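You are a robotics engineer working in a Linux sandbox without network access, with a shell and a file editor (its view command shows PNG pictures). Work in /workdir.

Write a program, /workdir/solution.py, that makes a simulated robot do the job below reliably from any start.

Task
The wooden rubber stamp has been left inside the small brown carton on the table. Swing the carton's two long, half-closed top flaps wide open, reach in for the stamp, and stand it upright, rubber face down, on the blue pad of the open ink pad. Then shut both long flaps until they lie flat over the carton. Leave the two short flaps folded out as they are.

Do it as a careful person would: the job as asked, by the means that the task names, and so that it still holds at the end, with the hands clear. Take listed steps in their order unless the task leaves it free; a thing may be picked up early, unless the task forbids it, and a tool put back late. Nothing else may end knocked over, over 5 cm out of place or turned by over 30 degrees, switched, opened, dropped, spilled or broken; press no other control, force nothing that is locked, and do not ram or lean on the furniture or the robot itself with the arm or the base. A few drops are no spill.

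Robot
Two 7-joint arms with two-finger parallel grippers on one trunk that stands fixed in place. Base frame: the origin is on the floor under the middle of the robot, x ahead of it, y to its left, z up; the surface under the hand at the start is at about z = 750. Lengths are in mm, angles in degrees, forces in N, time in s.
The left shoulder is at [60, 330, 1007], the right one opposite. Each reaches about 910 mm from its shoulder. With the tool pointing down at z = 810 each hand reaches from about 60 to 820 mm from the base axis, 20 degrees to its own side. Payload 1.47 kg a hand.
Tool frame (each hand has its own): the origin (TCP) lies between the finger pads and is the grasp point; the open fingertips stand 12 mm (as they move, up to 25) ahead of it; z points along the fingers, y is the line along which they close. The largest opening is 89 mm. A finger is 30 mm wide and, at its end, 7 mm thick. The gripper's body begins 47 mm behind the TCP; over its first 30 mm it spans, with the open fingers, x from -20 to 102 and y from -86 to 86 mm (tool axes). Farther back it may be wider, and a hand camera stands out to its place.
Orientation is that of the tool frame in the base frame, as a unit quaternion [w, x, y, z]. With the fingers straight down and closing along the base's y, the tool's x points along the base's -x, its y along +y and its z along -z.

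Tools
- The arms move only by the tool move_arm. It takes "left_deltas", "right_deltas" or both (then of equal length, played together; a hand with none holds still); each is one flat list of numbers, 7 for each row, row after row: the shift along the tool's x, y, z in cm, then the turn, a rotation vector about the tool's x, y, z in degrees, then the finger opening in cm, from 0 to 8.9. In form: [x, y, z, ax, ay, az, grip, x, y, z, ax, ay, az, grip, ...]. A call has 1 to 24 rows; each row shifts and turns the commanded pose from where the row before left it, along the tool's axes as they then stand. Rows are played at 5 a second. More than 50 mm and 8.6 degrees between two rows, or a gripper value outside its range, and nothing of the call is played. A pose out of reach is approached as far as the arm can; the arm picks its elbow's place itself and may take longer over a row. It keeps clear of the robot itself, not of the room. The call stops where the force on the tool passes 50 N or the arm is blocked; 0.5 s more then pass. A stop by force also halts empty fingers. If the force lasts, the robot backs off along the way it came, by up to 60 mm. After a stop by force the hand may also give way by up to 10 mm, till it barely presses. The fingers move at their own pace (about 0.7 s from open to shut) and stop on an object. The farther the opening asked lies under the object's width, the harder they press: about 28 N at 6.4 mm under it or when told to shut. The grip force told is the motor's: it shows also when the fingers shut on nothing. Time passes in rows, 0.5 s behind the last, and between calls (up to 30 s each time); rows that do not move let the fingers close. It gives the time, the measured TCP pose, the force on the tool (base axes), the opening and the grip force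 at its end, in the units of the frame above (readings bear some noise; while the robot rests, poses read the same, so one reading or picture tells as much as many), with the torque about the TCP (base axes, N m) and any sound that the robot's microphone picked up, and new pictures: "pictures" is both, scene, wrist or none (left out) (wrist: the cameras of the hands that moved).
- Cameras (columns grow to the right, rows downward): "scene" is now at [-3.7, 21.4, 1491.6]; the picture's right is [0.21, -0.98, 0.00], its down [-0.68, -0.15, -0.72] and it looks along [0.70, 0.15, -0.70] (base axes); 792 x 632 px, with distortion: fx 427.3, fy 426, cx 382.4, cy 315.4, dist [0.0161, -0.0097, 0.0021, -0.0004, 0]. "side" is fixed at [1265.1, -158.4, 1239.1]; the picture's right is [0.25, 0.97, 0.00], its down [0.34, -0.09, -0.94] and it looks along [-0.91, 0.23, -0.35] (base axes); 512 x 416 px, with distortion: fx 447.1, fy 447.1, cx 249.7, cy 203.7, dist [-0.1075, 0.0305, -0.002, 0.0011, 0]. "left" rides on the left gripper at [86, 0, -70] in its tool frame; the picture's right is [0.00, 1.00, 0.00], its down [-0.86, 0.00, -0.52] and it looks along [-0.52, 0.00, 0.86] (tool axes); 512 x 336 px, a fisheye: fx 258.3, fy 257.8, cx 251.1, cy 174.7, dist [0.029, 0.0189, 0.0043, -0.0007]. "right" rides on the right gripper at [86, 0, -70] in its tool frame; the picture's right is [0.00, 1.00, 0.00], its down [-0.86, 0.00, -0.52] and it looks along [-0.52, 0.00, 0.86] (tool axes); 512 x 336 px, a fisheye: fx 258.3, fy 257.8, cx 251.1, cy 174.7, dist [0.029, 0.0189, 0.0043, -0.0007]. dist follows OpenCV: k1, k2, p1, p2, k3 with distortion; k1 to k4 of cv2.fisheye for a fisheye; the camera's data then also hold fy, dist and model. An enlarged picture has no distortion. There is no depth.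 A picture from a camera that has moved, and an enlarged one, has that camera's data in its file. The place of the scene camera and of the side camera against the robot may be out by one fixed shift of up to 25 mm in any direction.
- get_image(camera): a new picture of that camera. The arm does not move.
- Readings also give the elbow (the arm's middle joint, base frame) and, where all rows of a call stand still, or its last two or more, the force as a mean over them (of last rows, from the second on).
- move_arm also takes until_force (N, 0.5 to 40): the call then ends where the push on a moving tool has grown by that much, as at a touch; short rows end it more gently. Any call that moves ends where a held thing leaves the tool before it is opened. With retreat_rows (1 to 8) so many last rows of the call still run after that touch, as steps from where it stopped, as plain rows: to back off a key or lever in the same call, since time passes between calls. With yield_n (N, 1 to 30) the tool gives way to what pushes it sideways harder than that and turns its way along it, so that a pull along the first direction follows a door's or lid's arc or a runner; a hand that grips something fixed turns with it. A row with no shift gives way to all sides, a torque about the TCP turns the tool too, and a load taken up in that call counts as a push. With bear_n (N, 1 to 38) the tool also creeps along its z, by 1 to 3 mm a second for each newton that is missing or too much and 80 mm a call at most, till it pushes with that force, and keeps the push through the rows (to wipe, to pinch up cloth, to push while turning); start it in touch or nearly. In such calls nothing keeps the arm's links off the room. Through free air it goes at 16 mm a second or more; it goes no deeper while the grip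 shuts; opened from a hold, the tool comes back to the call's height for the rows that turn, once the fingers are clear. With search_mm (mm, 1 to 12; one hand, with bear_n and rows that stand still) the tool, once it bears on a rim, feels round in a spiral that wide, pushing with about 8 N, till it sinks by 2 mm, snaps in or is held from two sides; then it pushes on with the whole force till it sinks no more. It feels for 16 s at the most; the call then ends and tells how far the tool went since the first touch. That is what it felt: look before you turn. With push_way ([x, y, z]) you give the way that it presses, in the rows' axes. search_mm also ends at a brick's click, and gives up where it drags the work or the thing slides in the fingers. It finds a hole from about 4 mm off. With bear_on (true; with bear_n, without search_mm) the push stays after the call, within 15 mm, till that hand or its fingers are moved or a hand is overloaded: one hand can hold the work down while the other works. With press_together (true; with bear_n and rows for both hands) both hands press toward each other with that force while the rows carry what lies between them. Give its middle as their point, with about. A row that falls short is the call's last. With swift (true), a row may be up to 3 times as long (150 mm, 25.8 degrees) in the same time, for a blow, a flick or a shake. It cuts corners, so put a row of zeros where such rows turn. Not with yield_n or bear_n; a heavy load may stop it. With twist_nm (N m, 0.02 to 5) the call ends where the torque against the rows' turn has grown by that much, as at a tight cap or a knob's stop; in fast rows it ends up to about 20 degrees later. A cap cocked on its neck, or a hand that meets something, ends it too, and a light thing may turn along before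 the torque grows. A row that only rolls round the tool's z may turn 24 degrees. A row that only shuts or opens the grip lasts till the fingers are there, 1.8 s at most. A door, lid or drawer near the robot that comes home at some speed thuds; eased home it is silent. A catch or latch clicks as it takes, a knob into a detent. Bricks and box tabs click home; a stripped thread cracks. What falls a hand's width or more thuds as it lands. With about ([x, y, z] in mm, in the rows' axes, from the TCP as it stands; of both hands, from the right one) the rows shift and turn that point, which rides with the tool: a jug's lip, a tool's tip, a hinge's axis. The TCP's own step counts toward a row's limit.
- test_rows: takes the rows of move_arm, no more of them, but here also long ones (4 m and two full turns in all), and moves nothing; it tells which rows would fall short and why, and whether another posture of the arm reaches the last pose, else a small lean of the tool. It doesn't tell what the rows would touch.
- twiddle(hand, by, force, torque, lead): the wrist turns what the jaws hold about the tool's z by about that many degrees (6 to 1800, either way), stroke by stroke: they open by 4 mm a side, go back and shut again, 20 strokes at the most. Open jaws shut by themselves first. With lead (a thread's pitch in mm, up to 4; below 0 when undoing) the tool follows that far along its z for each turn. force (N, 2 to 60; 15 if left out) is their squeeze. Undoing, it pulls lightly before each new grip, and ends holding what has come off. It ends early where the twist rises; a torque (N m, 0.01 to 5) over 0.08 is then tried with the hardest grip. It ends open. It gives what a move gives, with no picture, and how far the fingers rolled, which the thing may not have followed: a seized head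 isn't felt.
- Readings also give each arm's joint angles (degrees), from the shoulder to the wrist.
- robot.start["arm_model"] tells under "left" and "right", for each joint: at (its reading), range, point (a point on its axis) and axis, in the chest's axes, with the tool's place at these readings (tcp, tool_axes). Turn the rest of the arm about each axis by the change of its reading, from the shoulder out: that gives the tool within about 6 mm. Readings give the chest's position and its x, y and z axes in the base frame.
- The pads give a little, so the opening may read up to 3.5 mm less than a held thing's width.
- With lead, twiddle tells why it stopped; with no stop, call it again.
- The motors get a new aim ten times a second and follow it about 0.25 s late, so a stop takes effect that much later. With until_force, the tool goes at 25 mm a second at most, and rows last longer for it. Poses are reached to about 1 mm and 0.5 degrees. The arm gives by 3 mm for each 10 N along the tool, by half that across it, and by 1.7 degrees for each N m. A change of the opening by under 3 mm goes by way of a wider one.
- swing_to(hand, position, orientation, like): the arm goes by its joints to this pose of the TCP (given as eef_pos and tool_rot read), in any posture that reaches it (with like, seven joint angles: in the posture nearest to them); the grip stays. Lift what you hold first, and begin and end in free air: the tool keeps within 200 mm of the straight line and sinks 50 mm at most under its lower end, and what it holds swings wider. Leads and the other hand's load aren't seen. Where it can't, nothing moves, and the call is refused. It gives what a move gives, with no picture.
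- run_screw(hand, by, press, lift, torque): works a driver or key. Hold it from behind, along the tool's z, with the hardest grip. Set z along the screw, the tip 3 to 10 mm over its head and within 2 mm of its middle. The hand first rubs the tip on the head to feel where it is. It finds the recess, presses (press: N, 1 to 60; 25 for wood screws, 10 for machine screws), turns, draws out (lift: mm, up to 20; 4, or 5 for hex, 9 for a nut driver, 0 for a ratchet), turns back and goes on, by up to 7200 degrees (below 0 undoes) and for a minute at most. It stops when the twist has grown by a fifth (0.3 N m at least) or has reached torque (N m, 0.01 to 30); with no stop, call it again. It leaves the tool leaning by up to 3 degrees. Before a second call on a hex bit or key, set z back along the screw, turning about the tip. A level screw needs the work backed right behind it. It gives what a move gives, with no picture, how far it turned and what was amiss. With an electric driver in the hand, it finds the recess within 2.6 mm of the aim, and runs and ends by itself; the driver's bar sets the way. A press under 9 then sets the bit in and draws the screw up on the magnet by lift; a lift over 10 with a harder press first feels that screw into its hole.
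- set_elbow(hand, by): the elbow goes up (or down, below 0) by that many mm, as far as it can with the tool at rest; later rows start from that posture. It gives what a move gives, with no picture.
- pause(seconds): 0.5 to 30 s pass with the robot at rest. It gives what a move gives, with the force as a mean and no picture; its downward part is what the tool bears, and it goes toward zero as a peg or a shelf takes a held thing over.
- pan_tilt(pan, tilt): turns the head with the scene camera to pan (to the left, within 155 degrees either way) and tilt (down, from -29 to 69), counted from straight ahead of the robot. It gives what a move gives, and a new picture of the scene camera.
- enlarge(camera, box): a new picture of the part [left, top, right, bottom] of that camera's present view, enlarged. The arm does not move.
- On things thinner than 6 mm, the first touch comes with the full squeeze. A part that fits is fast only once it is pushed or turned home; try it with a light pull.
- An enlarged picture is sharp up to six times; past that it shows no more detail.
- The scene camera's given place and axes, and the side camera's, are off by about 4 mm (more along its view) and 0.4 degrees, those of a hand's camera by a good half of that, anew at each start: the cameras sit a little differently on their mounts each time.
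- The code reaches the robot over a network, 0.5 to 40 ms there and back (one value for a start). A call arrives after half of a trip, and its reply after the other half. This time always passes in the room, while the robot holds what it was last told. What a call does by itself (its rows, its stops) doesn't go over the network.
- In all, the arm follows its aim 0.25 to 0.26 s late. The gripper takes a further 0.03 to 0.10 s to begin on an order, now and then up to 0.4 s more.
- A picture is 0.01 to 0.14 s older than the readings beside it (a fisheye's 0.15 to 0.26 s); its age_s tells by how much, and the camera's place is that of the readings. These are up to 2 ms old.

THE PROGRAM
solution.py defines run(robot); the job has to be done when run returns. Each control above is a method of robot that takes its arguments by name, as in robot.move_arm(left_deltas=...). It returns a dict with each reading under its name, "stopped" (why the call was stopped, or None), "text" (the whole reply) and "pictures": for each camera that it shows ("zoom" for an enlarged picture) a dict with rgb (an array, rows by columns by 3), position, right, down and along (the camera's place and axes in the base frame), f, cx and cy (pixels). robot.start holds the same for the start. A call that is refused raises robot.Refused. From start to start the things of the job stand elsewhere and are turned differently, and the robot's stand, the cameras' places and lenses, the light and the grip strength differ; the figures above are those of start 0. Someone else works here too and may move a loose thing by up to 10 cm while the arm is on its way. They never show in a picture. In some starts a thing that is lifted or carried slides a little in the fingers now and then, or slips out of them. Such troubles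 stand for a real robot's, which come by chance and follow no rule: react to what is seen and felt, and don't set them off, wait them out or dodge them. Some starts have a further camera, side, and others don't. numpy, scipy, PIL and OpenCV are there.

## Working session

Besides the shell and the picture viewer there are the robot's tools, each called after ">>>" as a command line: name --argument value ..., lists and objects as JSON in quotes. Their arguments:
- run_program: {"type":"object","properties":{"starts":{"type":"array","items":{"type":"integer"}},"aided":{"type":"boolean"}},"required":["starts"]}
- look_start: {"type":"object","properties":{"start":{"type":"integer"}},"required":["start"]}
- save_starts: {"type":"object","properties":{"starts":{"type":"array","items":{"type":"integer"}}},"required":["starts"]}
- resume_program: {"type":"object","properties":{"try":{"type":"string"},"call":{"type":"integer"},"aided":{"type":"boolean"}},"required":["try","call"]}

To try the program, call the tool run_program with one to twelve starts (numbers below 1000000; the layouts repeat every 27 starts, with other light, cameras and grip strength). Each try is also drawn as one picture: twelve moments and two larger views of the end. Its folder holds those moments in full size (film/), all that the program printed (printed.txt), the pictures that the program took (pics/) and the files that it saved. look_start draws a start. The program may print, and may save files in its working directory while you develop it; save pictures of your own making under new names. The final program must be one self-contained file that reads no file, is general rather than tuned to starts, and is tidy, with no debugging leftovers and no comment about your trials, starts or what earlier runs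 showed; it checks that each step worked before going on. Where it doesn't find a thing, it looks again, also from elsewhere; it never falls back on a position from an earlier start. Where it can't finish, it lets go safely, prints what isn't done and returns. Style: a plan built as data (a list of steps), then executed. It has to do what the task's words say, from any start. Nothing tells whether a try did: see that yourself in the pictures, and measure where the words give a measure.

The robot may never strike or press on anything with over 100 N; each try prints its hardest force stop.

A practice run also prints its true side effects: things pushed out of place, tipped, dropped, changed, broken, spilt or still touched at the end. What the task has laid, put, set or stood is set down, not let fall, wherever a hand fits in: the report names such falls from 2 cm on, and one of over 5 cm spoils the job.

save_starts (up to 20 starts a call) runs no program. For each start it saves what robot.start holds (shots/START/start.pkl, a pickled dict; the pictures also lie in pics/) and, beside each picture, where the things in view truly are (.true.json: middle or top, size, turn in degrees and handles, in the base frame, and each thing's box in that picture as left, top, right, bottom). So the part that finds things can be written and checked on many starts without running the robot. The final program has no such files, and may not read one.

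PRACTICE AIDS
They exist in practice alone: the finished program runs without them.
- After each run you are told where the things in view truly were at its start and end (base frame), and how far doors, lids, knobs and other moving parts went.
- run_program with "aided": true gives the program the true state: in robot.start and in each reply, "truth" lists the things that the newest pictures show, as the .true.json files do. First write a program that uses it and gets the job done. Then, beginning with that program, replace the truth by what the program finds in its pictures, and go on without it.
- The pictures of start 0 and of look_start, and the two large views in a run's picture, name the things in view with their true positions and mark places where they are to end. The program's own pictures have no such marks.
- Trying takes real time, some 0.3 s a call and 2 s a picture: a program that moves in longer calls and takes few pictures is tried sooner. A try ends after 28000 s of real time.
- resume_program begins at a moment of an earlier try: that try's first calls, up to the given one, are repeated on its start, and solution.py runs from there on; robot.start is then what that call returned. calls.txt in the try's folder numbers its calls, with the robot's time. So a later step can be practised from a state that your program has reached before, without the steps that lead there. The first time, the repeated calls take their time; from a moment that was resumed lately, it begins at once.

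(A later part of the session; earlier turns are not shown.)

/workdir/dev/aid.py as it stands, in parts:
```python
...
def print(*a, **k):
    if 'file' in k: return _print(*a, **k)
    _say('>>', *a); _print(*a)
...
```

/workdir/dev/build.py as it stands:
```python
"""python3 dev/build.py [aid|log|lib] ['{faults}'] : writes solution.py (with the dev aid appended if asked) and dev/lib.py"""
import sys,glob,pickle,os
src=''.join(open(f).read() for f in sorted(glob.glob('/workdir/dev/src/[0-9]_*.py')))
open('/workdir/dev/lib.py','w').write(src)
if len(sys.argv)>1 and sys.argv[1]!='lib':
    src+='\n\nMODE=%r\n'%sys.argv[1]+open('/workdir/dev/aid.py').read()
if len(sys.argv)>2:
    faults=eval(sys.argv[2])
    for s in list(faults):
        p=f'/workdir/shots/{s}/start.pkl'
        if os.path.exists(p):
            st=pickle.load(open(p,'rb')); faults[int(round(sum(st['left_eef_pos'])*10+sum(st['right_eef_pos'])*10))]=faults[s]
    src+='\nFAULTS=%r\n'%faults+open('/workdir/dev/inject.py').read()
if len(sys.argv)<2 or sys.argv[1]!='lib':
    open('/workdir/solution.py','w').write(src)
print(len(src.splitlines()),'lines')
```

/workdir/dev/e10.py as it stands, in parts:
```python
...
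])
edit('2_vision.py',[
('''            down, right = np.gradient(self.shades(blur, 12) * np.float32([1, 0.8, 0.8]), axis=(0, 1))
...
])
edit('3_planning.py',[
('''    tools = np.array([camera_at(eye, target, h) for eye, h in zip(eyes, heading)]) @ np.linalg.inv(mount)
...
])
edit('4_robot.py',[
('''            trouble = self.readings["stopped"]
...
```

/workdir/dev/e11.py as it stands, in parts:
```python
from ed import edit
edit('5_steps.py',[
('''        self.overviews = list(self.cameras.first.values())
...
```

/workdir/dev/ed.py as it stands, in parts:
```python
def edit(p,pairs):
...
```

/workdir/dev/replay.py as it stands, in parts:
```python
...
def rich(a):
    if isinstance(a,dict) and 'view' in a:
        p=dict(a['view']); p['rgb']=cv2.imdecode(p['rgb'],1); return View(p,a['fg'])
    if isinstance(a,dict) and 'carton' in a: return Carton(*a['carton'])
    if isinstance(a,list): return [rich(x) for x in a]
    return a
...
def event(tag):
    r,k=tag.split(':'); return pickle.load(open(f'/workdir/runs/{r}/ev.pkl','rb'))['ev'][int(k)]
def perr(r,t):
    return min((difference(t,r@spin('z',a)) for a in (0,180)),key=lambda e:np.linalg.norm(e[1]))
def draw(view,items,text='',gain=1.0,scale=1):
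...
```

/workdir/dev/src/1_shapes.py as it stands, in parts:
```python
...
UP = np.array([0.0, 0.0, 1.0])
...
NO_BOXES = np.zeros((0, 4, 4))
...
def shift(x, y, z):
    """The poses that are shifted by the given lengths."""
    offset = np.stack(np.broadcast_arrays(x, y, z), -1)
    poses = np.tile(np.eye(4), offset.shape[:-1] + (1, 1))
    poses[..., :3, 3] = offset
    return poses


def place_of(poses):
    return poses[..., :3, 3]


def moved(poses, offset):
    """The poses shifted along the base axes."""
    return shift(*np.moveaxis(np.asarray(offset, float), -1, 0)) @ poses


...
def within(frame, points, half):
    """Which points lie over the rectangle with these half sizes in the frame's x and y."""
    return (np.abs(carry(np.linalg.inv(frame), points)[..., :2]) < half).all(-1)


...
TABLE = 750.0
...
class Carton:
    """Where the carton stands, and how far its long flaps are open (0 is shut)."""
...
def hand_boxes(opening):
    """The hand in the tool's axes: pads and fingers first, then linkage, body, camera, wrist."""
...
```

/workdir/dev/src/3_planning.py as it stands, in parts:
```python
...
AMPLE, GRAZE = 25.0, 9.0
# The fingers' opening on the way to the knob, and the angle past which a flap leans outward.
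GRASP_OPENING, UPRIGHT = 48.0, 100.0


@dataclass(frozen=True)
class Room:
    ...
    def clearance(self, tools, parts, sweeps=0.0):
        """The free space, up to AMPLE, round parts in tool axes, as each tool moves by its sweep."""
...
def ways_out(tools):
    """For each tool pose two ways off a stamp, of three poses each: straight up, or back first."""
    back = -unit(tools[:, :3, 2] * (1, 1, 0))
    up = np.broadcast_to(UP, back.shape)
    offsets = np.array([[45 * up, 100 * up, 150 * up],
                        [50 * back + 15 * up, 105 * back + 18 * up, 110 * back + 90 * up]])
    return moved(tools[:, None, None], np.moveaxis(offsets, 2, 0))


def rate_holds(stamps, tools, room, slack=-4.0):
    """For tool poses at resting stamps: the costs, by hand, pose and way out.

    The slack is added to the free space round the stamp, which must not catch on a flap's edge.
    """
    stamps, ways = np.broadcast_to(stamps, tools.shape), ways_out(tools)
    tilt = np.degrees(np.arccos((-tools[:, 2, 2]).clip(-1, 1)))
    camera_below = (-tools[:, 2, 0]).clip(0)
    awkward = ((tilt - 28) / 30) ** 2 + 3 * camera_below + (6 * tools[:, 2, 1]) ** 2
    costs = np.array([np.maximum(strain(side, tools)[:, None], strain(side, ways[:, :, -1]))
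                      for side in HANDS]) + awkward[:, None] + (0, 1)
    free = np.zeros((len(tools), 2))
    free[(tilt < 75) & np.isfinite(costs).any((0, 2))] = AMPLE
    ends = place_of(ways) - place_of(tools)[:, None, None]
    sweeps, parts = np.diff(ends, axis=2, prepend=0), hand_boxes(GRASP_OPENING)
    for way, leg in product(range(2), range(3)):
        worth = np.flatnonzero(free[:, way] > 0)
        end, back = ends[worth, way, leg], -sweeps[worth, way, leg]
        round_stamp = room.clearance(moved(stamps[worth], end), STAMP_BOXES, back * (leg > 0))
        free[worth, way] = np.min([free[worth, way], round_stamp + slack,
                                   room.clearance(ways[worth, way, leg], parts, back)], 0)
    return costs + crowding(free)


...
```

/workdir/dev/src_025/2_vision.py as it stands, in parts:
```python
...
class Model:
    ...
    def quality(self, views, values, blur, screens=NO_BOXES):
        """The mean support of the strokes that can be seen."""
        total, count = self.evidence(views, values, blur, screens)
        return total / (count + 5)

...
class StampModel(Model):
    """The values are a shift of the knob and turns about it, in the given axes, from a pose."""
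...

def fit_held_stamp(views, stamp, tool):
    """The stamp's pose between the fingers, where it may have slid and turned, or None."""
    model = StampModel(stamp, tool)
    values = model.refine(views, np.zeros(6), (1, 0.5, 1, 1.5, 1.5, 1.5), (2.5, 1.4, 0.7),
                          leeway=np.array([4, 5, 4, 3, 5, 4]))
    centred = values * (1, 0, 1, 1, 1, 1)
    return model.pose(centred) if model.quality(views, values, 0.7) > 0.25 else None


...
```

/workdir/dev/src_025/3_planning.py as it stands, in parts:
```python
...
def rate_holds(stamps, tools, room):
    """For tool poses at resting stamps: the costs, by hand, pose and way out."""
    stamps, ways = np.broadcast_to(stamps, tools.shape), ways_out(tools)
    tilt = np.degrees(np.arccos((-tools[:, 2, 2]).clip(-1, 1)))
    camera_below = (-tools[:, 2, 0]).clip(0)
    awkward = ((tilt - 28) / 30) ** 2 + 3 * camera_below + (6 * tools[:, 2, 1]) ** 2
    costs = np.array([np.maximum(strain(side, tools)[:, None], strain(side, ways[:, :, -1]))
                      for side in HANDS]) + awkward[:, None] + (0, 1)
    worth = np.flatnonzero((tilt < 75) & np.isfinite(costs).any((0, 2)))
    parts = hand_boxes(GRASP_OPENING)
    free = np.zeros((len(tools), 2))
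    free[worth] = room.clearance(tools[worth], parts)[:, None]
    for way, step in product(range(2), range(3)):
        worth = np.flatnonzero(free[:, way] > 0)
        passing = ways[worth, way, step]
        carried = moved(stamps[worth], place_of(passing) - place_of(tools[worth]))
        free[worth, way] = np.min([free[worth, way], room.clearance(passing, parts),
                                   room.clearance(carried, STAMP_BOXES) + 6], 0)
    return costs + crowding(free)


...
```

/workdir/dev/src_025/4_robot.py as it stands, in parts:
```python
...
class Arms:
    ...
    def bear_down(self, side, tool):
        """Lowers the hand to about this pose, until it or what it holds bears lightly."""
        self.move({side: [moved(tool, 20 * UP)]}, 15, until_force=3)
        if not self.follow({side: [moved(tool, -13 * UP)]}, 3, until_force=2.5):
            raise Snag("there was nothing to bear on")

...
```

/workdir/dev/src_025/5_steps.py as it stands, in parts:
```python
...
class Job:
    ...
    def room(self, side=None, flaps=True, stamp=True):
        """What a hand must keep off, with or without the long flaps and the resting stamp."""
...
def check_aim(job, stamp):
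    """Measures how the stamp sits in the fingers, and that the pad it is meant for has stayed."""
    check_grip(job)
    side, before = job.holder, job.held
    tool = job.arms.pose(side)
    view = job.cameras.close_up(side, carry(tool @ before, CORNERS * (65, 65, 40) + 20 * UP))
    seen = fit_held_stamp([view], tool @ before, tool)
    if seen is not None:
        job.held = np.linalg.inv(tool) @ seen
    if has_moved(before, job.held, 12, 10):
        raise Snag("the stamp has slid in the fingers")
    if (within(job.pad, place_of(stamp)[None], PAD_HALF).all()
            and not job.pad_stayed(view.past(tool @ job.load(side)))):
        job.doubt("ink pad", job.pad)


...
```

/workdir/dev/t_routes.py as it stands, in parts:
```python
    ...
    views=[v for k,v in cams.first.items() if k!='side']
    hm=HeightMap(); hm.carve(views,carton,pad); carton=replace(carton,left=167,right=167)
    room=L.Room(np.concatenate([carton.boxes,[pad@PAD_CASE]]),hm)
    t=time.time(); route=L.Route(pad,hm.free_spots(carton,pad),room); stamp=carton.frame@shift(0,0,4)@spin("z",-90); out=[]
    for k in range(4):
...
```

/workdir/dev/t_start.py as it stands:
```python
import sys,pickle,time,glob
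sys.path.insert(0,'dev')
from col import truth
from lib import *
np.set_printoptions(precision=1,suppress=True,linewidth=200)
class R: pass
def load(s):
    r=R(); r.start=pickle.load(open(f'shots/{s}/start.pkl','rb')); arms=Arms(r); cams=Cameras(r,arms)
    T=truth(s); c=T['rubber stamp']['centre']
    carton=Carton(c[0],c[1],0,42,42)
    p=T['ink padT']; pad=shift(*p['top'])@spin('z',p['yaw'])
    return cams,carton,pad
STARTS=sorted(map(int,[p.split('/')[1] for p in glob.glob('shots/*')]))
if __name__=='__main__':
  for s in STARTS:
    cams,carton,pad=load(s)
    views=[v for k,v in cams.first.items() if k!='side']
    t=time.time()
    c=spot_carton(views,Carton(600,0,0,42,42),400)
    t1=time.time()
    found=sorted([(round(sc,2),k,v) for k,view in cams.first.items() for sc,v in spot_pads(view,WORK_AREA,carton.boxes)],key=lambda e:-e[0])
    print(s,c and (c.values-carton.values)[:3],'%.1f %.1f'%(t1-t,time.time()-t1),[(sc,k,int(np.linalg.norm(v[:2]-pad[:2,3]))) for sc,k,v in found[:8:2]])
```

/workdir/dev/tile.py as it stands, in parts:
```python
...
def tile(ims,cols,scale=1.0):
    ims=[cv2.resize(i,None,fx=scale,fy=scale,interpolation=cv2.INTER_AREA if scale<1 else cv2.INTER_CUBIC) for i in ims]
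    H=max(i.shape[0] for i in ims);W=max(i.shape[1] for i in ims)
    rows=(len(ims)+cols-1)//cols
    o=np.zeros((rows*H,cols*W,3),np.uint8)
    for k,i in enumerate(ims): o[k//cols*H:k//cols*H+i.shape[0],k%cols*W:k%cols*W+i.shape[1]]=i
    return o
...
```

```bash
cd /workdir; export OMP_NUM_THREADS=1 OPENBLAS_NUM_THREADS=1; python3 - <<'E'
import re
s=open('dev/t_routes.py').read()
s=s.replace("carton=replace(carton,left=167,right=167)\n","carton=replace(carton,left=167,right=167)\n    hm.tops=np.where(within(shift(451,440,0),hm.GROUND,(95,95)),920,np.where(within(shift(724,575,0),hm.GROUND,(110,110)),960,TABLE))\n")
open('dev/t_routes.py','w').write(s)
E
(python3 dev/t_routes.py old $(seq 7 26) > /tmp/old.txt 2>&1 &  python3 dev/t_routes.py new $(seq 7 26) > /tmp/new.txt 2>&1; wait); cat /tmp/old.txt; echo; cat /tmp/new.txt
```

```text
7 pad [-48. 244.] 73 4s take l h0 t29 w0 13/25 | put h-27 t29 w0 9/25
8 pad [ 58. 471.] 90 3s take l h0 t29 w0 13/25 | put h0 t29 w0 25/25
9 pad [142. 175.] 62 19s take l h0 t14 w0 13/25 | put h44 t15 w0 21/25 | take l h-5 t50 w0 25/25 | put h-78 t50 w1 18/18
10 pad [241. 269.] 126 3s take l h0 t29 w0 13/25 | put h35 t29 w0 25/25
11 pad [ 37. 429.] 57 3s take l h0 t14 w0 13/25 | put h-33 t15 w0 25/25
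12 pad [-69. 278.] -161 4s take l h0 t29 w0 13/25 | put h-71 t29 w0 25/25
13 pad [ 12. 391.] 91 4s take l h0 t29 w0 13/25 | put h0 t29 w0 25/25
14 pad [-74. 296.] -23 4s take l h0 t29 w0 13/25 | put h66 t29 w0 14/25
15 pad [-17. 186.] -85 20s take l h0 t29 w0 13/25 | put h44 t29 w0 25/25 | take l h-35 t40 w0 25/25 | put h-75 t40 w1 14/18
16 pad [-65. 167.] -19 19s take l h0 t29 w0 13/25 | put h-45 t29 w0 25/25 | take l h-15 t50 w0 25/25 | put h-79 t50 w1 13/18
17 pad [-11. 234.] 9 3s take l h0 t29 w0 13/25 | put h-81 t29 w0 25/25
18 pad [-125.  246.] -122 6s take l h0 t29 w0 13/25 | put h-32 t29 w0 25/25
19 pad [-49. 461.] -152 3s take l h0 t29 w0 13/25 | put h117 t29 w0 25/25
20 pad [173. 311.] 150 4s take l h-60 t14 w0 11/25 | put h0 t15 w1 25/18
21 pad [ 32. 202.] -86 3s take l h-90 t14 w0 9/25 | put h-86 t15 w0 3/-6
22 pad [-44. 277.] 178 5s take l h0 t29 w0 13/25 | put h-92 t29 w0 25/25
23 pad [-44. 364.] 164 5s take l h0 t29 w0 13/25 | put h73 t29 w0 25/25
24 pad [-116.  305.] -99 7s take l h0 t29 w0 13/25 | put h-9 t29 w0 25/25
25 pad [-176.  190.] -93 5s take r h0 t29 w0 13/25 | put h-3 t29 w0 25/25
26 pad [  8. 232.] 17 3s take l h0 t29 w0 13/25 | put h-73 t29 w0 24/25

7 pad [-48. 244.] 73 6s take l h0 t29 w0 13/25 | put h-27 t29 w0 9/25
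8 pad [ 58. 471.] 90 4s take l h0 t29 w0 13/25 | put h0 t29 w0 25/25
9 pad [142. 175.] 62 30s take l h0 t14 w0 13/25 | put h44 t15 w0 21/25 | take l h-5 t40 w0 25/25 | put h-78 t40 w1 8/18
10 pad [241. 269.] 126 4s take l h0 t29 w0 13/25 | put h35 t29 w0 25/25
11 pad [ 37. 429.] 57 5s take l h0 t14 w0 13/25 | put h-33 t15 w0 25/25
12 pad [-69. 278.] -161 6s take l h0 t29 w0 13/25 | put h-71 t29 w0 25/25
13 pad [ 12. 391.] 91 5s take l h0 t29 w0 13/25 | put h0 t29 w0 25/25
14 pad [-74. 296.] -23 6s take l h0 t29 w0 13/25 | put h66 t29 w0 14/25
15 pad [-17. 186.] -85 35s take l h0 t29 w0 13/25 | put h44 t29 w0 25/25 | take l h-35 t40 w0 25/25 | put h-75 t40 w1 14/18
16 pad [-65. 167.] -19 38s take l h0 t29 w0 13/25 | put h0 t29 w0 25/25 | take l h19 t40 w0 25/25 | put h-89 t40 w1 10/18
17 pad [-11. 234.] 9 6s take l h0 t29 w0 13/25 | put h-81 t29 w0 25/25
18 pad [-125.  246.] -122 9s take l h0 t29 w0 13/25 | put h-32 t29 w0 25/25
19 pad [-49. 461.] -152 6s take l h0 t29 w0 13/25 | put h117 t29 w0 25/25
20 pad [173. 311.] 150 5s take l h-60 t14 w0 11/25 | put h0 t15 w1 25/18
21 pad [ 32. 202.] -86 6s take l h-90 t14 w0 9/25 | put h-86 t15 w1 12/18
22 pad [-44. 277.] 178 8s take l h0 t29 w0 13/25 | put h-92 t29 w0 25/25
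23 pad [-44. 364.] 164 7s take l h0 t29 w0 13/25 | put h73 t29 w0 25/25
24 pad [-116.  305.] -99 10s take l h0 t29 w0 13/25 | put h-9 t29 w0 25/25
25 pad [-176.  190.] -93 10s take r h0 t29 w0 13/25 | put h-3 t29 w0 25/25
26 pad [  8. 232.] 17 6s take l h0 t29 w0 13/25 | put h-73 t29 w0 24/25
```

```bash
cd /workdir; export OMP_NUM_THREADS=1 OPENBLAS_NUM_THREADS=1; python3 - <<'E'
import sys; sys.path.insert(0,'dev')
from ed import edit
edit('3_planning.py',[("[50 * back + 15 * up, 105 * back + 18 * up, 110 * back + 90 * up]","[50 * back + 22 * up, 105 * back + 22 * up, 110 * back + 90 * up]"),
('''    free = np.zeros((len(tools), 2))
    free[(tilt < 75) & np.isfinite(costs).any((0, 2))] = AMPLE
    ends = place_of(ways) - place_of(tools)[:, None, None]
    sweeps, parts = np.diff(ends, axis=2, prepend=0), hand_boxes(GRASP_OPENING)
''','''    worth = np.flatnonzero((tilt < 75) & np.isfinite(costs).any((0, 2)))
    parts, free = hand_boxes(GRASP_OPENING), np.zeros((len(tools), 2))
    free[worth] = room.clearance(tools[worth], parts, HOVER * UP)[:, None]
    ends = place_of(ways) - place_of(tools)[:, None, None]
    sweeps = np.diff(ends, axis=2, prepend=0)
'''),
('''GRASP_OPENING, UPRIGHT = 48.0, 100.0
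''','''GRASP_OPENING, UPRIGHT = 48.0, 100.0
# The height from which a hand feels its way down onto a thing.
HOVER = 16.0
''')])
edit('4_robot.py',[("moved(tool, 20 * UP)","moved(tool, HOVER * UP)")])
edit('2_vision.py',[('''def fit_held_stamp(views, stamp, tool):''','''def fit_held_stamp(views, stamp, tool, screens):'''),
('''(2.5, 1.4, 0.7),
                          leeway=''','''(2.5, 1.4, 0.7),
                          screens, leeway='''),
("model.quality(views, values, 0.7) > 0.25","model.quality(views, values, 0.7, screens) > 0.25")])
edit('5_steps.py',[("fit_held_stamp([view], tool @ before, tool)","fit_held_stamp([view], tool @ before, tool, job.carton.boxes)")])
E
python3 dev/build.py lib
cat > dev/t_h2.py <<'E'
from replay import *
c=Carton(650,-40,0,166.7,165.7); ims=[]
for k in (11,14,16):
    e=event('025_start169257:%d'%k); a=rich(e['args'])
    for sc in (NO_BOXES,c.boxes):
        r=fit_held_stamp(*a[:3],sc); print(k,perr(a[1],e['truth']), r is not None and perr(r,e['truth']))
    m=StampModel(e['truth']); ims.append(cv2.resize(draw(a[0][0],[(m,np.zeros(6),(0,255,0),c.boxes)],str(k),1.3),(480,400)))
cv2.imwrite('dev/t.png',tile(ims,3))
E
python3 dev/t_h2.py; python3 dev/t_routes.py new 3 7 9 14 15 16 20 21 25
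```

```text
1773 lines
11 (array([ 2.3,  0.2, -0.1]), array([ 3.1, -0.4, -0.1])) (array([ 2.9, -4.7, -0. ]), array([ 3.4, -5.2, -0.6]))
11 (array([ 2.3,  0.2, -0.1]), array([ 3.1, -0.4, -0.1])) (array([0.8, 0.7, 0.2]), array([ 1.7,  0.1, -0.5]))
14 (array([ 1.8, -5.6, -0.3]), array([ 3.4, -5.2, -0.4])) (array([ 3.6,  7.3, -3.2]), array([ 4.3,  4. , -0.4]))
14 (array([ 1.8, -5.6, -0.3]), array([ 3.4, -5.2, -0.4])) (array([ 0.8, -6.2, -1.1]), array([ 2.4, -6.5, -0.6]))
16 (array([ 1.9,  6.2, -4.9]), array([ 3.4,  2.5, -1.4])) (array([ 3.5, -0. , -5.1]), array([ 4.4, -3.6, -0.7]))
16 (array([ 1.9,  6.2, -4.9]), array([ 3.4,  2.5, -1.4])) (array([ 2.5,  7.7, -6.6]), array([ 4.3,  2.3, -1.3]))
3 pad [ 86. 217.] 116 34s take l h-90 t14 w0 9/25 | put h-74 t15 w1 14/24
7 pad [-48. 244.] 73 6s take l h0 t29 w0 13/25 | put h-27 t29 w0 9/25
9 pad [142. 175.] 62 30s take l h0 t14 w0 13/25 | put h44 t15 w0 21/25 | take l h-5 t50 w0 25/25 | put h-78 t50 w1 17/24
14 pad [-74. 296.] -23 6s take l h0 t29 w0 13/25 | put h66 t29 w0 14/25
15 pad [-17. 186.] -85 27s take l h0 t29 w0 13/25 | put h-45 t29 w0 25/25 | take l h35 t40 w0 16/25 | put h-95 t40 w1 21/24
16 pad [-65. 167.] -19 26s take l h0 t29 w0 13/25 | put h0 t29 w0 25/25 | take l h19 t50 w0 25/25 | put h-89 t50 w1 19/24
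20 pad [173. 311.] 150 4s take l h-60 t14 w0 11/25 | put h0 t15 w1 25/24
21 pad [ 32. 202.] -86 3s take l h-90 t14 w0 9/25 | put h-86 t15 w1 12/24
25 pad [-176.  190.] -93 6s take r h0 t29 w0 13/25 | put h-3 t29 w0 25/25
```

View /workdir/dev/t.png

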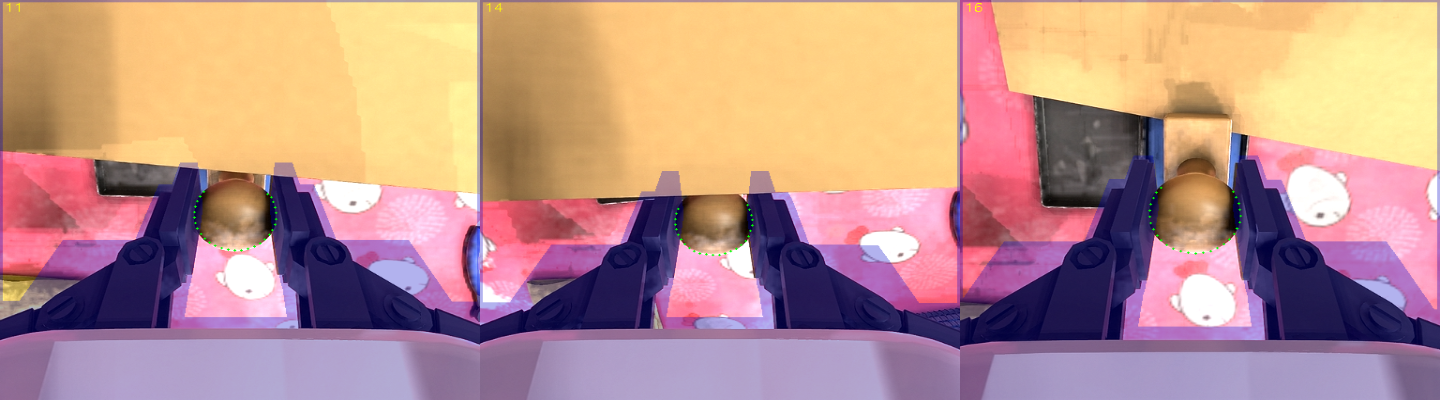

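```bash
cd /workdir; python3 dev/build.py log
```

```text
1870 lines
```

>>> run_program --starts '[21,48,30,36,42,43]' --aided true

```text
start 21: the program ran to its end; ended at 242 s after 148 calls; force stops 0; side effects: none; picture: runs/026_start21/film.png
truly, at the start (base frame, mm): small carton front flap middle [650.0, -99.0, 911.0], turned to 42.0 degrees (shut 0.0, open 170.0); small carton back flap middle [650.0, 19.0, 911.0], turned to 42.0 degrees (shut 0.0, open 170.0); rubber stamp middle [650.0, -40.0, 790.0], turned -90.0 degrees; ink pad top [682.0, 162.0, 764.0], turned -86.0 degrees; small carton left flap middle [485.0, -40.0, 880.0], turned to 170.0 degrees (shut 0.0, open 170.0); wire nippers middle [420.0, 285.0, 754.0], turned -94.0 degrees; blue nipper grip middle [454.0, 280.0, 754.0], turned to 22.0 degrees (shut 22.0, open 0.0)
truly, at the end (base frame, mm): small carton front flap middle [650.0, -86.0, 882.0], turned to -0.0 degrees (shut 0.0, open 170.0); small carton back flap middle [650.0, 6.0, 882.0], turned to -0.0 degrees (shut 0.0, open 170.0); rubber stamp middle [681.0, 168.0, 800.0], turned -84.0 degrees; ink pad top [682.0, 163.0, 764.0], turned -86.0 degrees; small carton left flap middle [485.0, -40.0, 880.0], turned to 170.0 degrees (shut 0.0, open 170.0); ink pad middle [718.0, 166.0, 758.0], turned -86.0 degrees; small carton right flap middle [815.0, -40.0, 880.0], turned to 170.0 degrees (shut 0.0, open 170.0); small carton middle [650.0, -40.0, 815.0], turned 0.0 degrees; blue nipper grip middle [454.0, 280.0, 754.0], turned to 22.0 degrees (shut 22.0, open 0.0); wire nippers middle [707.0, -305.0, 754.0], turned 180.0 degrees; wire nippers middle [420.0, 285.0, 754.0], turned -94.0 degrees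; red nipper grip middle [704.0, -339.0, 754.0], turned to 22.0 degrees (shut 22.0, open 0.0); notebook middle [456.0, 511.0, 909.0], turned -86.0 degrees; duster middle [818.0, 403.0, 754.0]; top blue notebook cover middle [456.0, 513.0, 912.0], turned to -0.0 degrees (shut 0.0, open 178.0); notebook middle [453.0, 507.0, 903.0], turned -87.0 degrees
truly, parts that move: small carton front flap turns from 0 (shut) to 170 (open) degrees: 42 at the start, -0 to 165.8 on the way, -0 at the end; small carton back flap turns from 0 (shut) to 170 (open) degrees: 42 at the start, -0 to 166.6 on the way, -0 at the end; small carton left flap turns from 0 (shut) to 170 (open) degrees: 170 at the start, 170 to 170 on the way, 170 at the end; blue nipper grip turns from 22 (shut) to 0 (open) degrees: 22 at the start, 22 to 22 on the way, 22 at the end; top blue notebook cover turns from 0 (shut) to 178 (open) degrees: -0 at the start, -0 to -0 on the way, -0 at the end; small carton right flap turns from 0 (shut) to 170 (open) degrees: 170 at the start, 170 to 170 on the way, 170 at the end; red nipper grip turns from 22 (shut) to 0 (open) degrees: 22 at the start, 22 to 22 on the way, 22 at the end; top pink notebook cover turns from 0 (shut) to 178 (open) degrees: -0 at the start, -0 to -0 on the way, -0 at the end
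Done.

start 48: the program ran to its end; ended at 263 s after 148 calls; force stops 0; side effects: none; picture: runs/026_start48/film.png
truly, at the start (base frame, mm): small carton front flap middle [650.0, -99.0, 911.0], turned to 42.0 degrees (shut 0.0, open 170.0); small carton back flap middle [650.0, 19.0, 911.0], turned to 42.0 degrees (shut 0.0, open 170.0); rubber stamp middle [650.0, -40.0, 790.0], turned -90.0 degrees; ink pad top [682.0, 162.0, 764.0], turned -86.0 degrees; small carton left flap middle [485.0, -40.0, 880.0], turned to 170.0 degrees (shut 0.0, open 170.0); wire nippers middle [420.0, 285.0, 754.0], turned -94.0 degrees; blue nipper grip middle [454.0, 280.0, 754.0], turned to 22.0 degrees (shut 22.0, open 0.0); small carton middle [650.0, -40.0, 815.0], turned 0.0 degrees; notebook middle [451.0, 500.0, 890.0], turned -86.0 degrees; notebook middle [453.0, 507.0, 903.0], turned -87.0 degrees; notebook middle [448.0, 505.0, 896.0], turned -86.0 degrees; notebook middle [451.0, 498.0, 883.0], turned -85.0 degrees; notebook middle [456.0, 511.0, 909.0], turned -86.0 degrees; top blue notebook cover middle [456.0, 513.0, 912.0], turned to -0.0 degrees (shut 0.0, open 178.0); notebook middle [452.0, 495.0, 877.0], turned -85.0 degrees; notebook middle [451.0, 490.0, 864.0], turned -86.0 degrees
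truly, at the end (base frame, mm): small carton front flap middle [650.0, -86.0, 882.0], turned to -0.0 degrees (shut 0.0, open 170.0); small carton back flap middle [650.0, 6.0, 882.0], turned to -0.0 degrees (shut 0.0, open 170.0); rubber stamp middle [682.0, 161.0, 800.0], turned -85.0 degrees; ink pad top [682.0, 163.0, 764.0], turned -86.0 degrees; small carton left flap middle [485.0, -39.0, 880.0], turned to 170.0 degrees (shut 0.0, open 170.0); ink pad middle [718.0, 165.0, 758.0], turned -86.0 degrees; small carton right flap middle [815.0, -40.0, 880.0], turned to 170.0 degrees (shut 0.0, open 170.0); small carton middle [650.0, -40.0, 815.0], turned 0.0 degrees; blue nipper grip middle [454.0, 280.0, 754.0], turned to 22.0 degrees (shut 22.0, open 0.0); wire nippers middle [707.0, -305.0, 754.0], turned 180.0 degrees; wire nippers middle [420.0, 285.0, 754.0], turned -94.0 degrees; red nipper grip middle [704.0, -339.0, 754.0], turned to 22.0 degrees (shut 22.0, open 0.0); duster middle [818.0, 403.0, 754.0]; notebook middle [456.0, 511.0, 909.0], turned -86.0 degrees; top blue notebook cover middle [456.0, 513.0, 912.0], turned to -0.0 degrees (shut 0.0, open 178.0); notebook middle [453.0, 507.0, 903.0], turned -87.0 degrees
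truly, parts that move: small carton front flap turns from 0 (shut) to 170 (open) degrees: 42 at the start, -0 to 165.4 on the way, -0 at the end; small carton back flap turns from 0 (shut) to 170 (open) degrees: 42 at the start, -0 to 165.9 on the way, -0 at the end; small carton left flap turns from 0 (shut) to 170 (open) degrees: 170 at the start, 170 to 170 on the way, 170 at the end; blue nipper grip turns from 22 (shut) to 0 (open) degrees: 22 at the start, 22 to 22 on the way, 22 at the end; top blue notebook cover turns from 0 (shut) to 178 (open) degrees: -0 at the start, -0 to -0 on the way, -0 at the end; small carton right flap turns from 0 (shut) to 170 (open) degrees: 170 at the start, 170 to 170 on the way, 170 at the end; red nipper grip turns from 22 (shut) to 0 (open) degrees: 22 at the start, 22 to 22 on the way, 22 at the end; top pink notebook cover turns from 0 (shut) to 178 (open) degrees: -0 at the start, -0 to -0 on the way, -0 at the end
Done.

start 30: the program ran to its end; ended at 273 s after 155 calls; force stops 0; side effects: none; picture: runs/026_start30/film.png
truly, at the start (base frame, mm): small carton front flap middle [650.0, -99.0, 911.0], turned to 42.0 degrees (shut 0.0, open 170.0); small carton back flap middle [650.0, 19.0, 911.0], turned to 42.0 degrees (shut 0.0, open 170.0); rubber stamp middle [650.0, -40.0, 790.0], turned -90.0 degrees; ink pad top [736.0, 177.0, 764.0], turned 116.0 degrees; small carton left flap middle [485.0, -40.0, 880.0], turned to 170.0 degrees (shut 0.0, open 170.0); wire nippers middle [420.0, 285.0, 754.0], turned -94.0 degrees; blue nipper grip middle [454.0, 280.0, 754.0], turned to 22.0 degrees (shut 22.0, open 0.0)
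truly, at the end (base frame, mm): small carton front flap middle [649.0, -85.0, 882.0], turned to -0.0 degrees (shut 0.0, open 170.0); small carton back flap middle [649.0, 7.0, 882.0], turned to -0.0 degrees (shut 0.0, open 170.0); rubber stamp middle [737.0, 181.0, 800.0], turned -75.0 degrees; ink pad top [736.0, 177.0, 764.0], turned 116.0 degrees; small carton left flap middle [484.0, -39.0, 880.0], turned to 170.0 degrees (shut 0.0, open 170.0); small carton right flap middle [814.0, -39.0, 880.0], turned to 170.0 degrees (shut 0.0, open 170.0); ink pad middle [703.0, 161.0, 758.0], turned 116.0 degrees; small carton middle [649.0, -39.0, 815.0], turned 0.0 degrees; wire nippers middle [707.0, -305.0, 754.0], turned 180.0 degrees; red nipper grip middle [704.0, -339.0, 754.0], turned to 22.0 degrees (shut 22.0, open 0.0); duster middle [818.0, 403.0, 754.0]; top pink notebook cover middle [725.0, -439.0, 783.0], turned to -0.0 degrees (shut 0.0, open 178.0); notebook middle [715.0, -441.0, 780.0], turned -90.0 degrees; blue nipper grip middle [454.0, 280.0, 754.0], turned to 22.0 degrees (shut 22.0, open 0.0); notebook middle [716.0, -443.0, 773.0], turned -89.0 degrees; notebook middle [716.0, -442.0, 766.0], turned -90.0 degrees
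truly, parts that move: small carton front flap turns from 0 (shut) to 170 (open) degrees: 42 at the start, -0 to 167.7 on the way, -0 at the end; small carton back flap turns from 0 (shut) to 170 (open) degrees: 42 at the start, -0 to 167.4 on the way, -0 at the end; small carton left flap turns from 0 (shut) to 170 (open) degrees: 170 at the start, 170 to 170 on the way, 170 at the end; blue nipper grip turns from 22 (shut) to 0 (open) degrees: 22 at the start, 22 to 22 on the way, 22 at the end; top blue notebook cover turns from 0 (shut) to 178 (open) degrees: -0 at the start, -0 to -0 on the way, -0 at the end; small carton right flap turns from 0 (shut) to 170 (open) degrees: 170 at the start, 170 to 170 on the way, 170 at the end; red nipper grip turns from 22 (shut) to 0 (open) degrees: 22 at the start, 22 to 22 on the way, 22 at the end; top pink notebook cover turns from 0 (shut) to 178 (open) degrees: -0 at the start, -0 to -0 on the way, -0 at the end
Done.

start 36: the program ran to its end; ended at 317 s after 174 calls; force stops 0; side effects: none; picture: runs/026_start36/film.png
truly, at the start (base frame, mm): small carton front flap middle [600.0, -99.0, 911.0], turned to 42.0 degrees (shut 0.0, open 170.0); small carton back flap middle [600.0, 19.0, 911.0], turned to 42.0 degrees (shut 0.0, open 170.0); rubber stamp middle [600.0, -40.0, 790.0], turned -90.0 degrees; ink pad top [742.0, 135.0, 764.0], turned 62.0 degrees; small carton left flap middle [435.0, -40.0, 880.0], turned to 170.0 degrees (shut 0.0, open 170.0); wire nippers middle [370.0, 285.0, 754.0], turned -94.0 degrees; blue nipper grip middle [404.0, 280.0, 754.0], turned to 22.0 degrees (shut 22.0, open 0.0); small carton middle [600.0, -40.0, 815.0], turned 0.0 degrees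; wire offcut middle [334.0, 332.0, 754.0], turned -30.0 degrees; wire offcut middle [338.0, 345.0, 754.0], turned -80.0 degrees; wire offcut middle [330.0, 360.0, 754.0], turned 30.0 degrees; wire nippers middle [657.0, -305.0, 754.0], turned 180.0 degrees; notebook middle [401.0, 500.0, 890.0], turned -86.0 degrees; notebook middle [403.0, 507.0, 903.0], turned -87.0 degrees; notebook middle [406.0, 511.0, 909.0], turned -86.0 degrees; notebook middle [398.0, 505.0, 896.0], turned -86.0 degrees
truly, at the end (base frame, mm): small carton front flap middle [600.0, -86.0, 882.0], turned to -0.0 degrees (shut 0.0, open 170.0); small carton back flap middle [600.0, 6.0, 882.0], turned to -0.0 degrees (shut 0.0, open 170.0); rubber stamp middle [741.0, 131.0, 800.0], turned -119.0 degrees; ink pad top [742.0, 135.0, 764.0], turned 62.0 degrees; small carton right flap middle [765.0, -41.0, 880.0], turned to 170.0 degrees (shut 0.0, open 170.0); small carton left flap middle [435.0, -40.0, 880.0], turned to 170.0 degrees (shut 0.0, open 170.0); ink pad middle [710.0, 152.0, 758.0], turned 62.0 degrees; small carton middle [600.0, -40.0, 815.0], turned 0.0 degrees; wire nippers middle [657.0, -305.0, 754.0], turned 180.0 degrees; red nipper grip middle [654.0, -339.0, 754.0], turned to 22.0 degrees (shut 22.0, open 0.0); duster middle [768.0, 403.0, 754.0]; top pink notebook cover middle [675.0, -439.0, 783.0], turned to -0.0 degrees (shut 0.0, open 178.0); notebook middle [665.0, -441.0, 780.0], turned -90.0 degrees; notebook middle [666.0, -443.0, 773.0], turned -89.0 degrees; scrap tub middle [1040.0, 100.0, 779.0], turned -90.0 degrees; notebook middle [666.0, -442.0, 766.0], turned -90.0 degrees
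truly, parts that move: small carton front flap turns from 0 (shut) to 170 (open) degrees: 42 at the start, -0 to 166.2 on the way, -0 at the end; small carton back flap turns from 0 (shut) to 170 (open) degrees: 42 at the start, -0 to 165.9 on the way, -0 at the end; small carton left flap turns from 0 (shut) to 170 (open) degrees: 170 at the start, 170 to 170 on the way, 170 at the end; blue nipper grip turns from 22 (shut) to 0 (open) degrees: 22 at the start, 22 to 22 on the way, 22 at the end; top blue notebook cover turns from 0 (shut) to 178 (open) degrees: -0 at the start, -0 to -0 on the way, -0 at the end; small carton right flap turns from 0 (shut) to 170 (open) degrees: 170 at the start, 170 to 170 on the way, 170 at the end; red nipper grip turns from 22 (shut) to 0 (open) degrees: 22 at the start, 22 to 22 on the way, 22 at the end; top pink notebook cover turns from 0 (shut) to 178 (open) degrees: -0 at the start, -0 to -0 on the way, -0 at the end
Done.

start 42: the program ran to its end; ended at 315 s after 172 calls; force stops 0; side effects: none; picture: runs/026_start42/film.png
truly, at the start (base frame, mm): small carton front flap middle [650.0, -149.0, 911.0], turned to 42.0 degrees (shut 0.0, open 170.0); small carton back flap middle [650.0, -31.0, 911.0], turned to 42.0 degrees (shut 0.0, open 170.0); rubber stamp middle [650.0, -90.0, 790.0], turned -90.0 degrees; ink pad top [633.0, 96.0, 764.0], turned -85.0 degrees; small carton left flap middle [485.0, -90.0, 880.0], turned to 170.0 degrees (shut 0.0, open 170.0); top blue notebook cover middle [456.0, 463.0, 912.0], turned to -0.0 degrees (shut 0.0, open 178.0); notebook middle [456.0, 461.0, 909.0], turned -86.0 degrees; notebook middle [453.0, 457.0, 903.0], turned -87.0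 degrees; notebook middle [448.0, 455.0, 896.0], turned -86.0 degrees; notebook middle [451.0, 450.0, 890.0], turned -86.0 degrees; wire nippers middle [420.0, 235.0, 754.0], turned -94.0 degrees; notebook middle [451.0, 448.0, 883.0], turned -85.0 degrees; notebook middle [452.0, 445.0, 877.0], turned -85.0 degrees; notebook middle [453.0, 444.0, 870.0], turned -86.0 degrees; blue nipper grip middle [454.0, 230.0, 754.0], turned to 22.0 degrees (shut 22.0, open 0.0); notebook middle [451.0, 440.0, 864.0], turned -86.0 degrees
truly, at the end (base frame, mm): small carton front flap middle [650.0, -137.0, 882.0], turned to -0.0 degrees (shut 0.0, open 170.0); small carton back flap middle [650.0, -45.0, 882.0], turned to -0.0 degrees (shut 0.0, open 170.0); rubber stamp middle [632.0, 98.0, 800.0], turned -84.0 degrees; ink pad top [633.0, 96.0, 764.0], turned -85.0 degrees; small carton left flap middle [485.0, -91.0, 880.0], turned to 170.0 degrees (shut 0.0, open 170.0); ink pad middle [669.0, 100.0, 758.0], turned -85.0 degrees; small carton middle [650.0, -91.0, 815.0], turned 0.0 degrees; small carton right flap middle [815.0, -91.0, 880.0], turned to 170.0 degrees (shut 0.0, open 170.0); blue nipper grip middle [454.0, 230.0, 754.0], turned to 22.0 degrees (shut 22.0, open 0.0); wire nippers middle [420.0, 235.0, 754.0], turned -94.0 degrees; wire nippers middle [707.0, -355.0, 754.0], turned 180.0 degrees; notebook middle [456.0, 461.0, 909.0], turned -86.0 degrees; notebook middle [451.0, 450.0, 890.0], turned -86.0 degrees; notebook middle [453.0, 457.0, 903.0], turned -87.0 degrees; top blue notebook cover middle [456.0, 463.0, 912.0], turned to -0.0 degrees (shut 0.0, open 178.0); notebook middle [452.0, 445.0, 877.0], turned -85.0 degrees
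truly, parts that move: small carton front flap turns from 0 (shut) to 170 (open) degrees: 42 at the start, -0 to 166.1 on the way, -0 at the end; small carton back flap turns from 0 (shut) to 170 (open) degrees: 42 at the start, -0 to 166.4 on the way, -0 at the end; small carton left flap turns from 0 (shut) to 170 (open) degrees: 170 at the start, 170 to 170 on the way, 170 at the end; top blue notebook cover turns from 0 (shut) to 178 (open) degrees: -0 at the start, -0 to -0 on the way, -0 at the end; blue nipper grip turns from 22 (shut) to 0 (open) degrees: 22 at the start, 22 to 22 on the way, 22 at the end; small carton right flap turns from 0 (shut) to 170 (open) degrees: 170 at the start, 170 to 170 on the way, 170 at the end; red nipper grip turns from 22 (shut) to 0 (open) degrees: 22 at the start, 22 to 22 on the way, 22 at the end; top pink notebook cover turns from 0 (shut) to 178 (open) degrees: -0 at the start, -0 to -0 on the way, -0 at the end
Done.

start 43: the program ran to its end; ended at 320 s after 175 calls; force stops 0; side effects: none; picture: runs/026_start43/film.png
truly, at the start (base frame, mm): small carton front flap middle [650.0, -149.0, 911.0], turned to 42.0 degrees (shut 0.0, open 170.0); small carton back flap middle [650.0, -31.0, 911.0], turned to 42.0 degrees (shut 0.0, open 170.0); rubber stamp middle [650.0, -90.0, 790.0], turned -90.0 degrees; ink pad top [585.0, 77.0, 764.0], turned -19.0 degrees; small carton left flap middle [485.0, -90.0, 880.0], turned to 170.0 degrees (shut 0.0, open 170.0); wire nippers middle [420.0, 235.0, 754.0], turned -94.0 degrees; blue nipper grip middle [454.0, 230.0, 754.0], turned to 22.0 degrees (shut 22.0, open 0.0); ink pad middle [597.0, 111.0, 758.0], turned -19.0 degrees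; notebook middle [451.0, 450.0, 890.0], turned -86.0 degrees; notebook middle [453.0, 457.0, 903.0], turned -87.0 degrees; notebook middle [448.0, 455.0, 896.0], turned -86.0 degrees; notebook middle [456.0, 461.0, 909.0], turned -86.0 degrees; top blue notebook cover middle [456.0, 463.0, 912.0], turned to -0.0 degrees (shut 0.0, open 178.0); notebook middle [451.0, 448.0, 883.0], turned -85.0 degrees; notebook middle [452.0, 445.0, 877.0], turned -85.0 degrees; notebook middle [451.0, 440.0, 864.0], turned -86.0 degrees
truly, at the end (base frame, mm): small carton front flap middle [650.0, -135.0, 882.0], turned to -0.0 degrees (shut 0.0, open 170.0); small carton back flap middle [650.0, -43.0, 882.0], turned to -0.0 degrees (shut 0.0, open 170.0); rubber stamp middle [583.0, 76.0, 800.0], turned 161.0 degrees; ink pad top [585.0, 77.0, 764.0], turned -19.0 degrees; small carton left flap middle [485.0, -88.0, 880.0], turned to 170.0 degrees (shut 0.0, open 170.0); ink pad middle [597.0, 111.0, 758.0], turned -19.0 degrees; small carton middle [650.0, -89.0, 815.0], turned 0.0 degrees; blue nipper grip middle [454.0, 230.0, 754.0], turned to 22.0 degrees (shut 22.0, open 0.0); wire nippers middle [420.0, 235.0, 754.0], turned -94.0 degrees; small carton right flap middle [814.0, -89.0, 880.0], turned to 170.0 degrees (shut 0.0, open 170.0); wire nippers middle [707.0, -355.0, 754.0], turned 180.0 degrees; red nipper grip middle [704.0, -389.0, 754.0], turned to 22.0 degrees (shut 22.0, open 0.0); notebook middle [451.0, 450.0, 890.0], turned -86.0 degrees; notebook middle [452.0, 445.0, 877.0], turned -85.0 degrees; notebook middle [453.0, 457.0, 903.0], turned -87.0 degrees; notebook middle [451.0, 448.0, 883.0], turned -85.0 degrees
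truly, parts that move: small carton front flap turns from 0 (shut) to 170 (open) degrees: 42 at the start, -0 to 165.7 on the way, -0 at the end; small carton back flap turns from 0 (shut) to 170 (open) degrees: 42 at the start, -0 to 167 on the way, -0 at the end; small carton left flap turns from 0 (shut) to 170 (open) degrees: 170 at the start, 170 to 170 on the way, 170 at the end; blue nipper grip turns from 22 (shut) to 0 (open) degrees: 22 at the start, 22 to 22 on the way, 22 at the end; top blue notebook cover turns from 0 (shut) to 178 (open) degrees: -0 at the start, -0 to -0 on the way, -0 at the end; small carton right flap turns from 0 (shut) to 170 (open) degrees: 170 at the start, 170 to 170 on the way, 170 at the end; red nipper grip turns from 22 (shut) to 0 (open) degrees: 22 at the start, 22 to 22 on the way, 22 at the end; top pink notebook cover turns from 0 (shut) to 178 (open) degrees: -0 at the start, -0 to -0 on the way, -0 at the end
Done.
```

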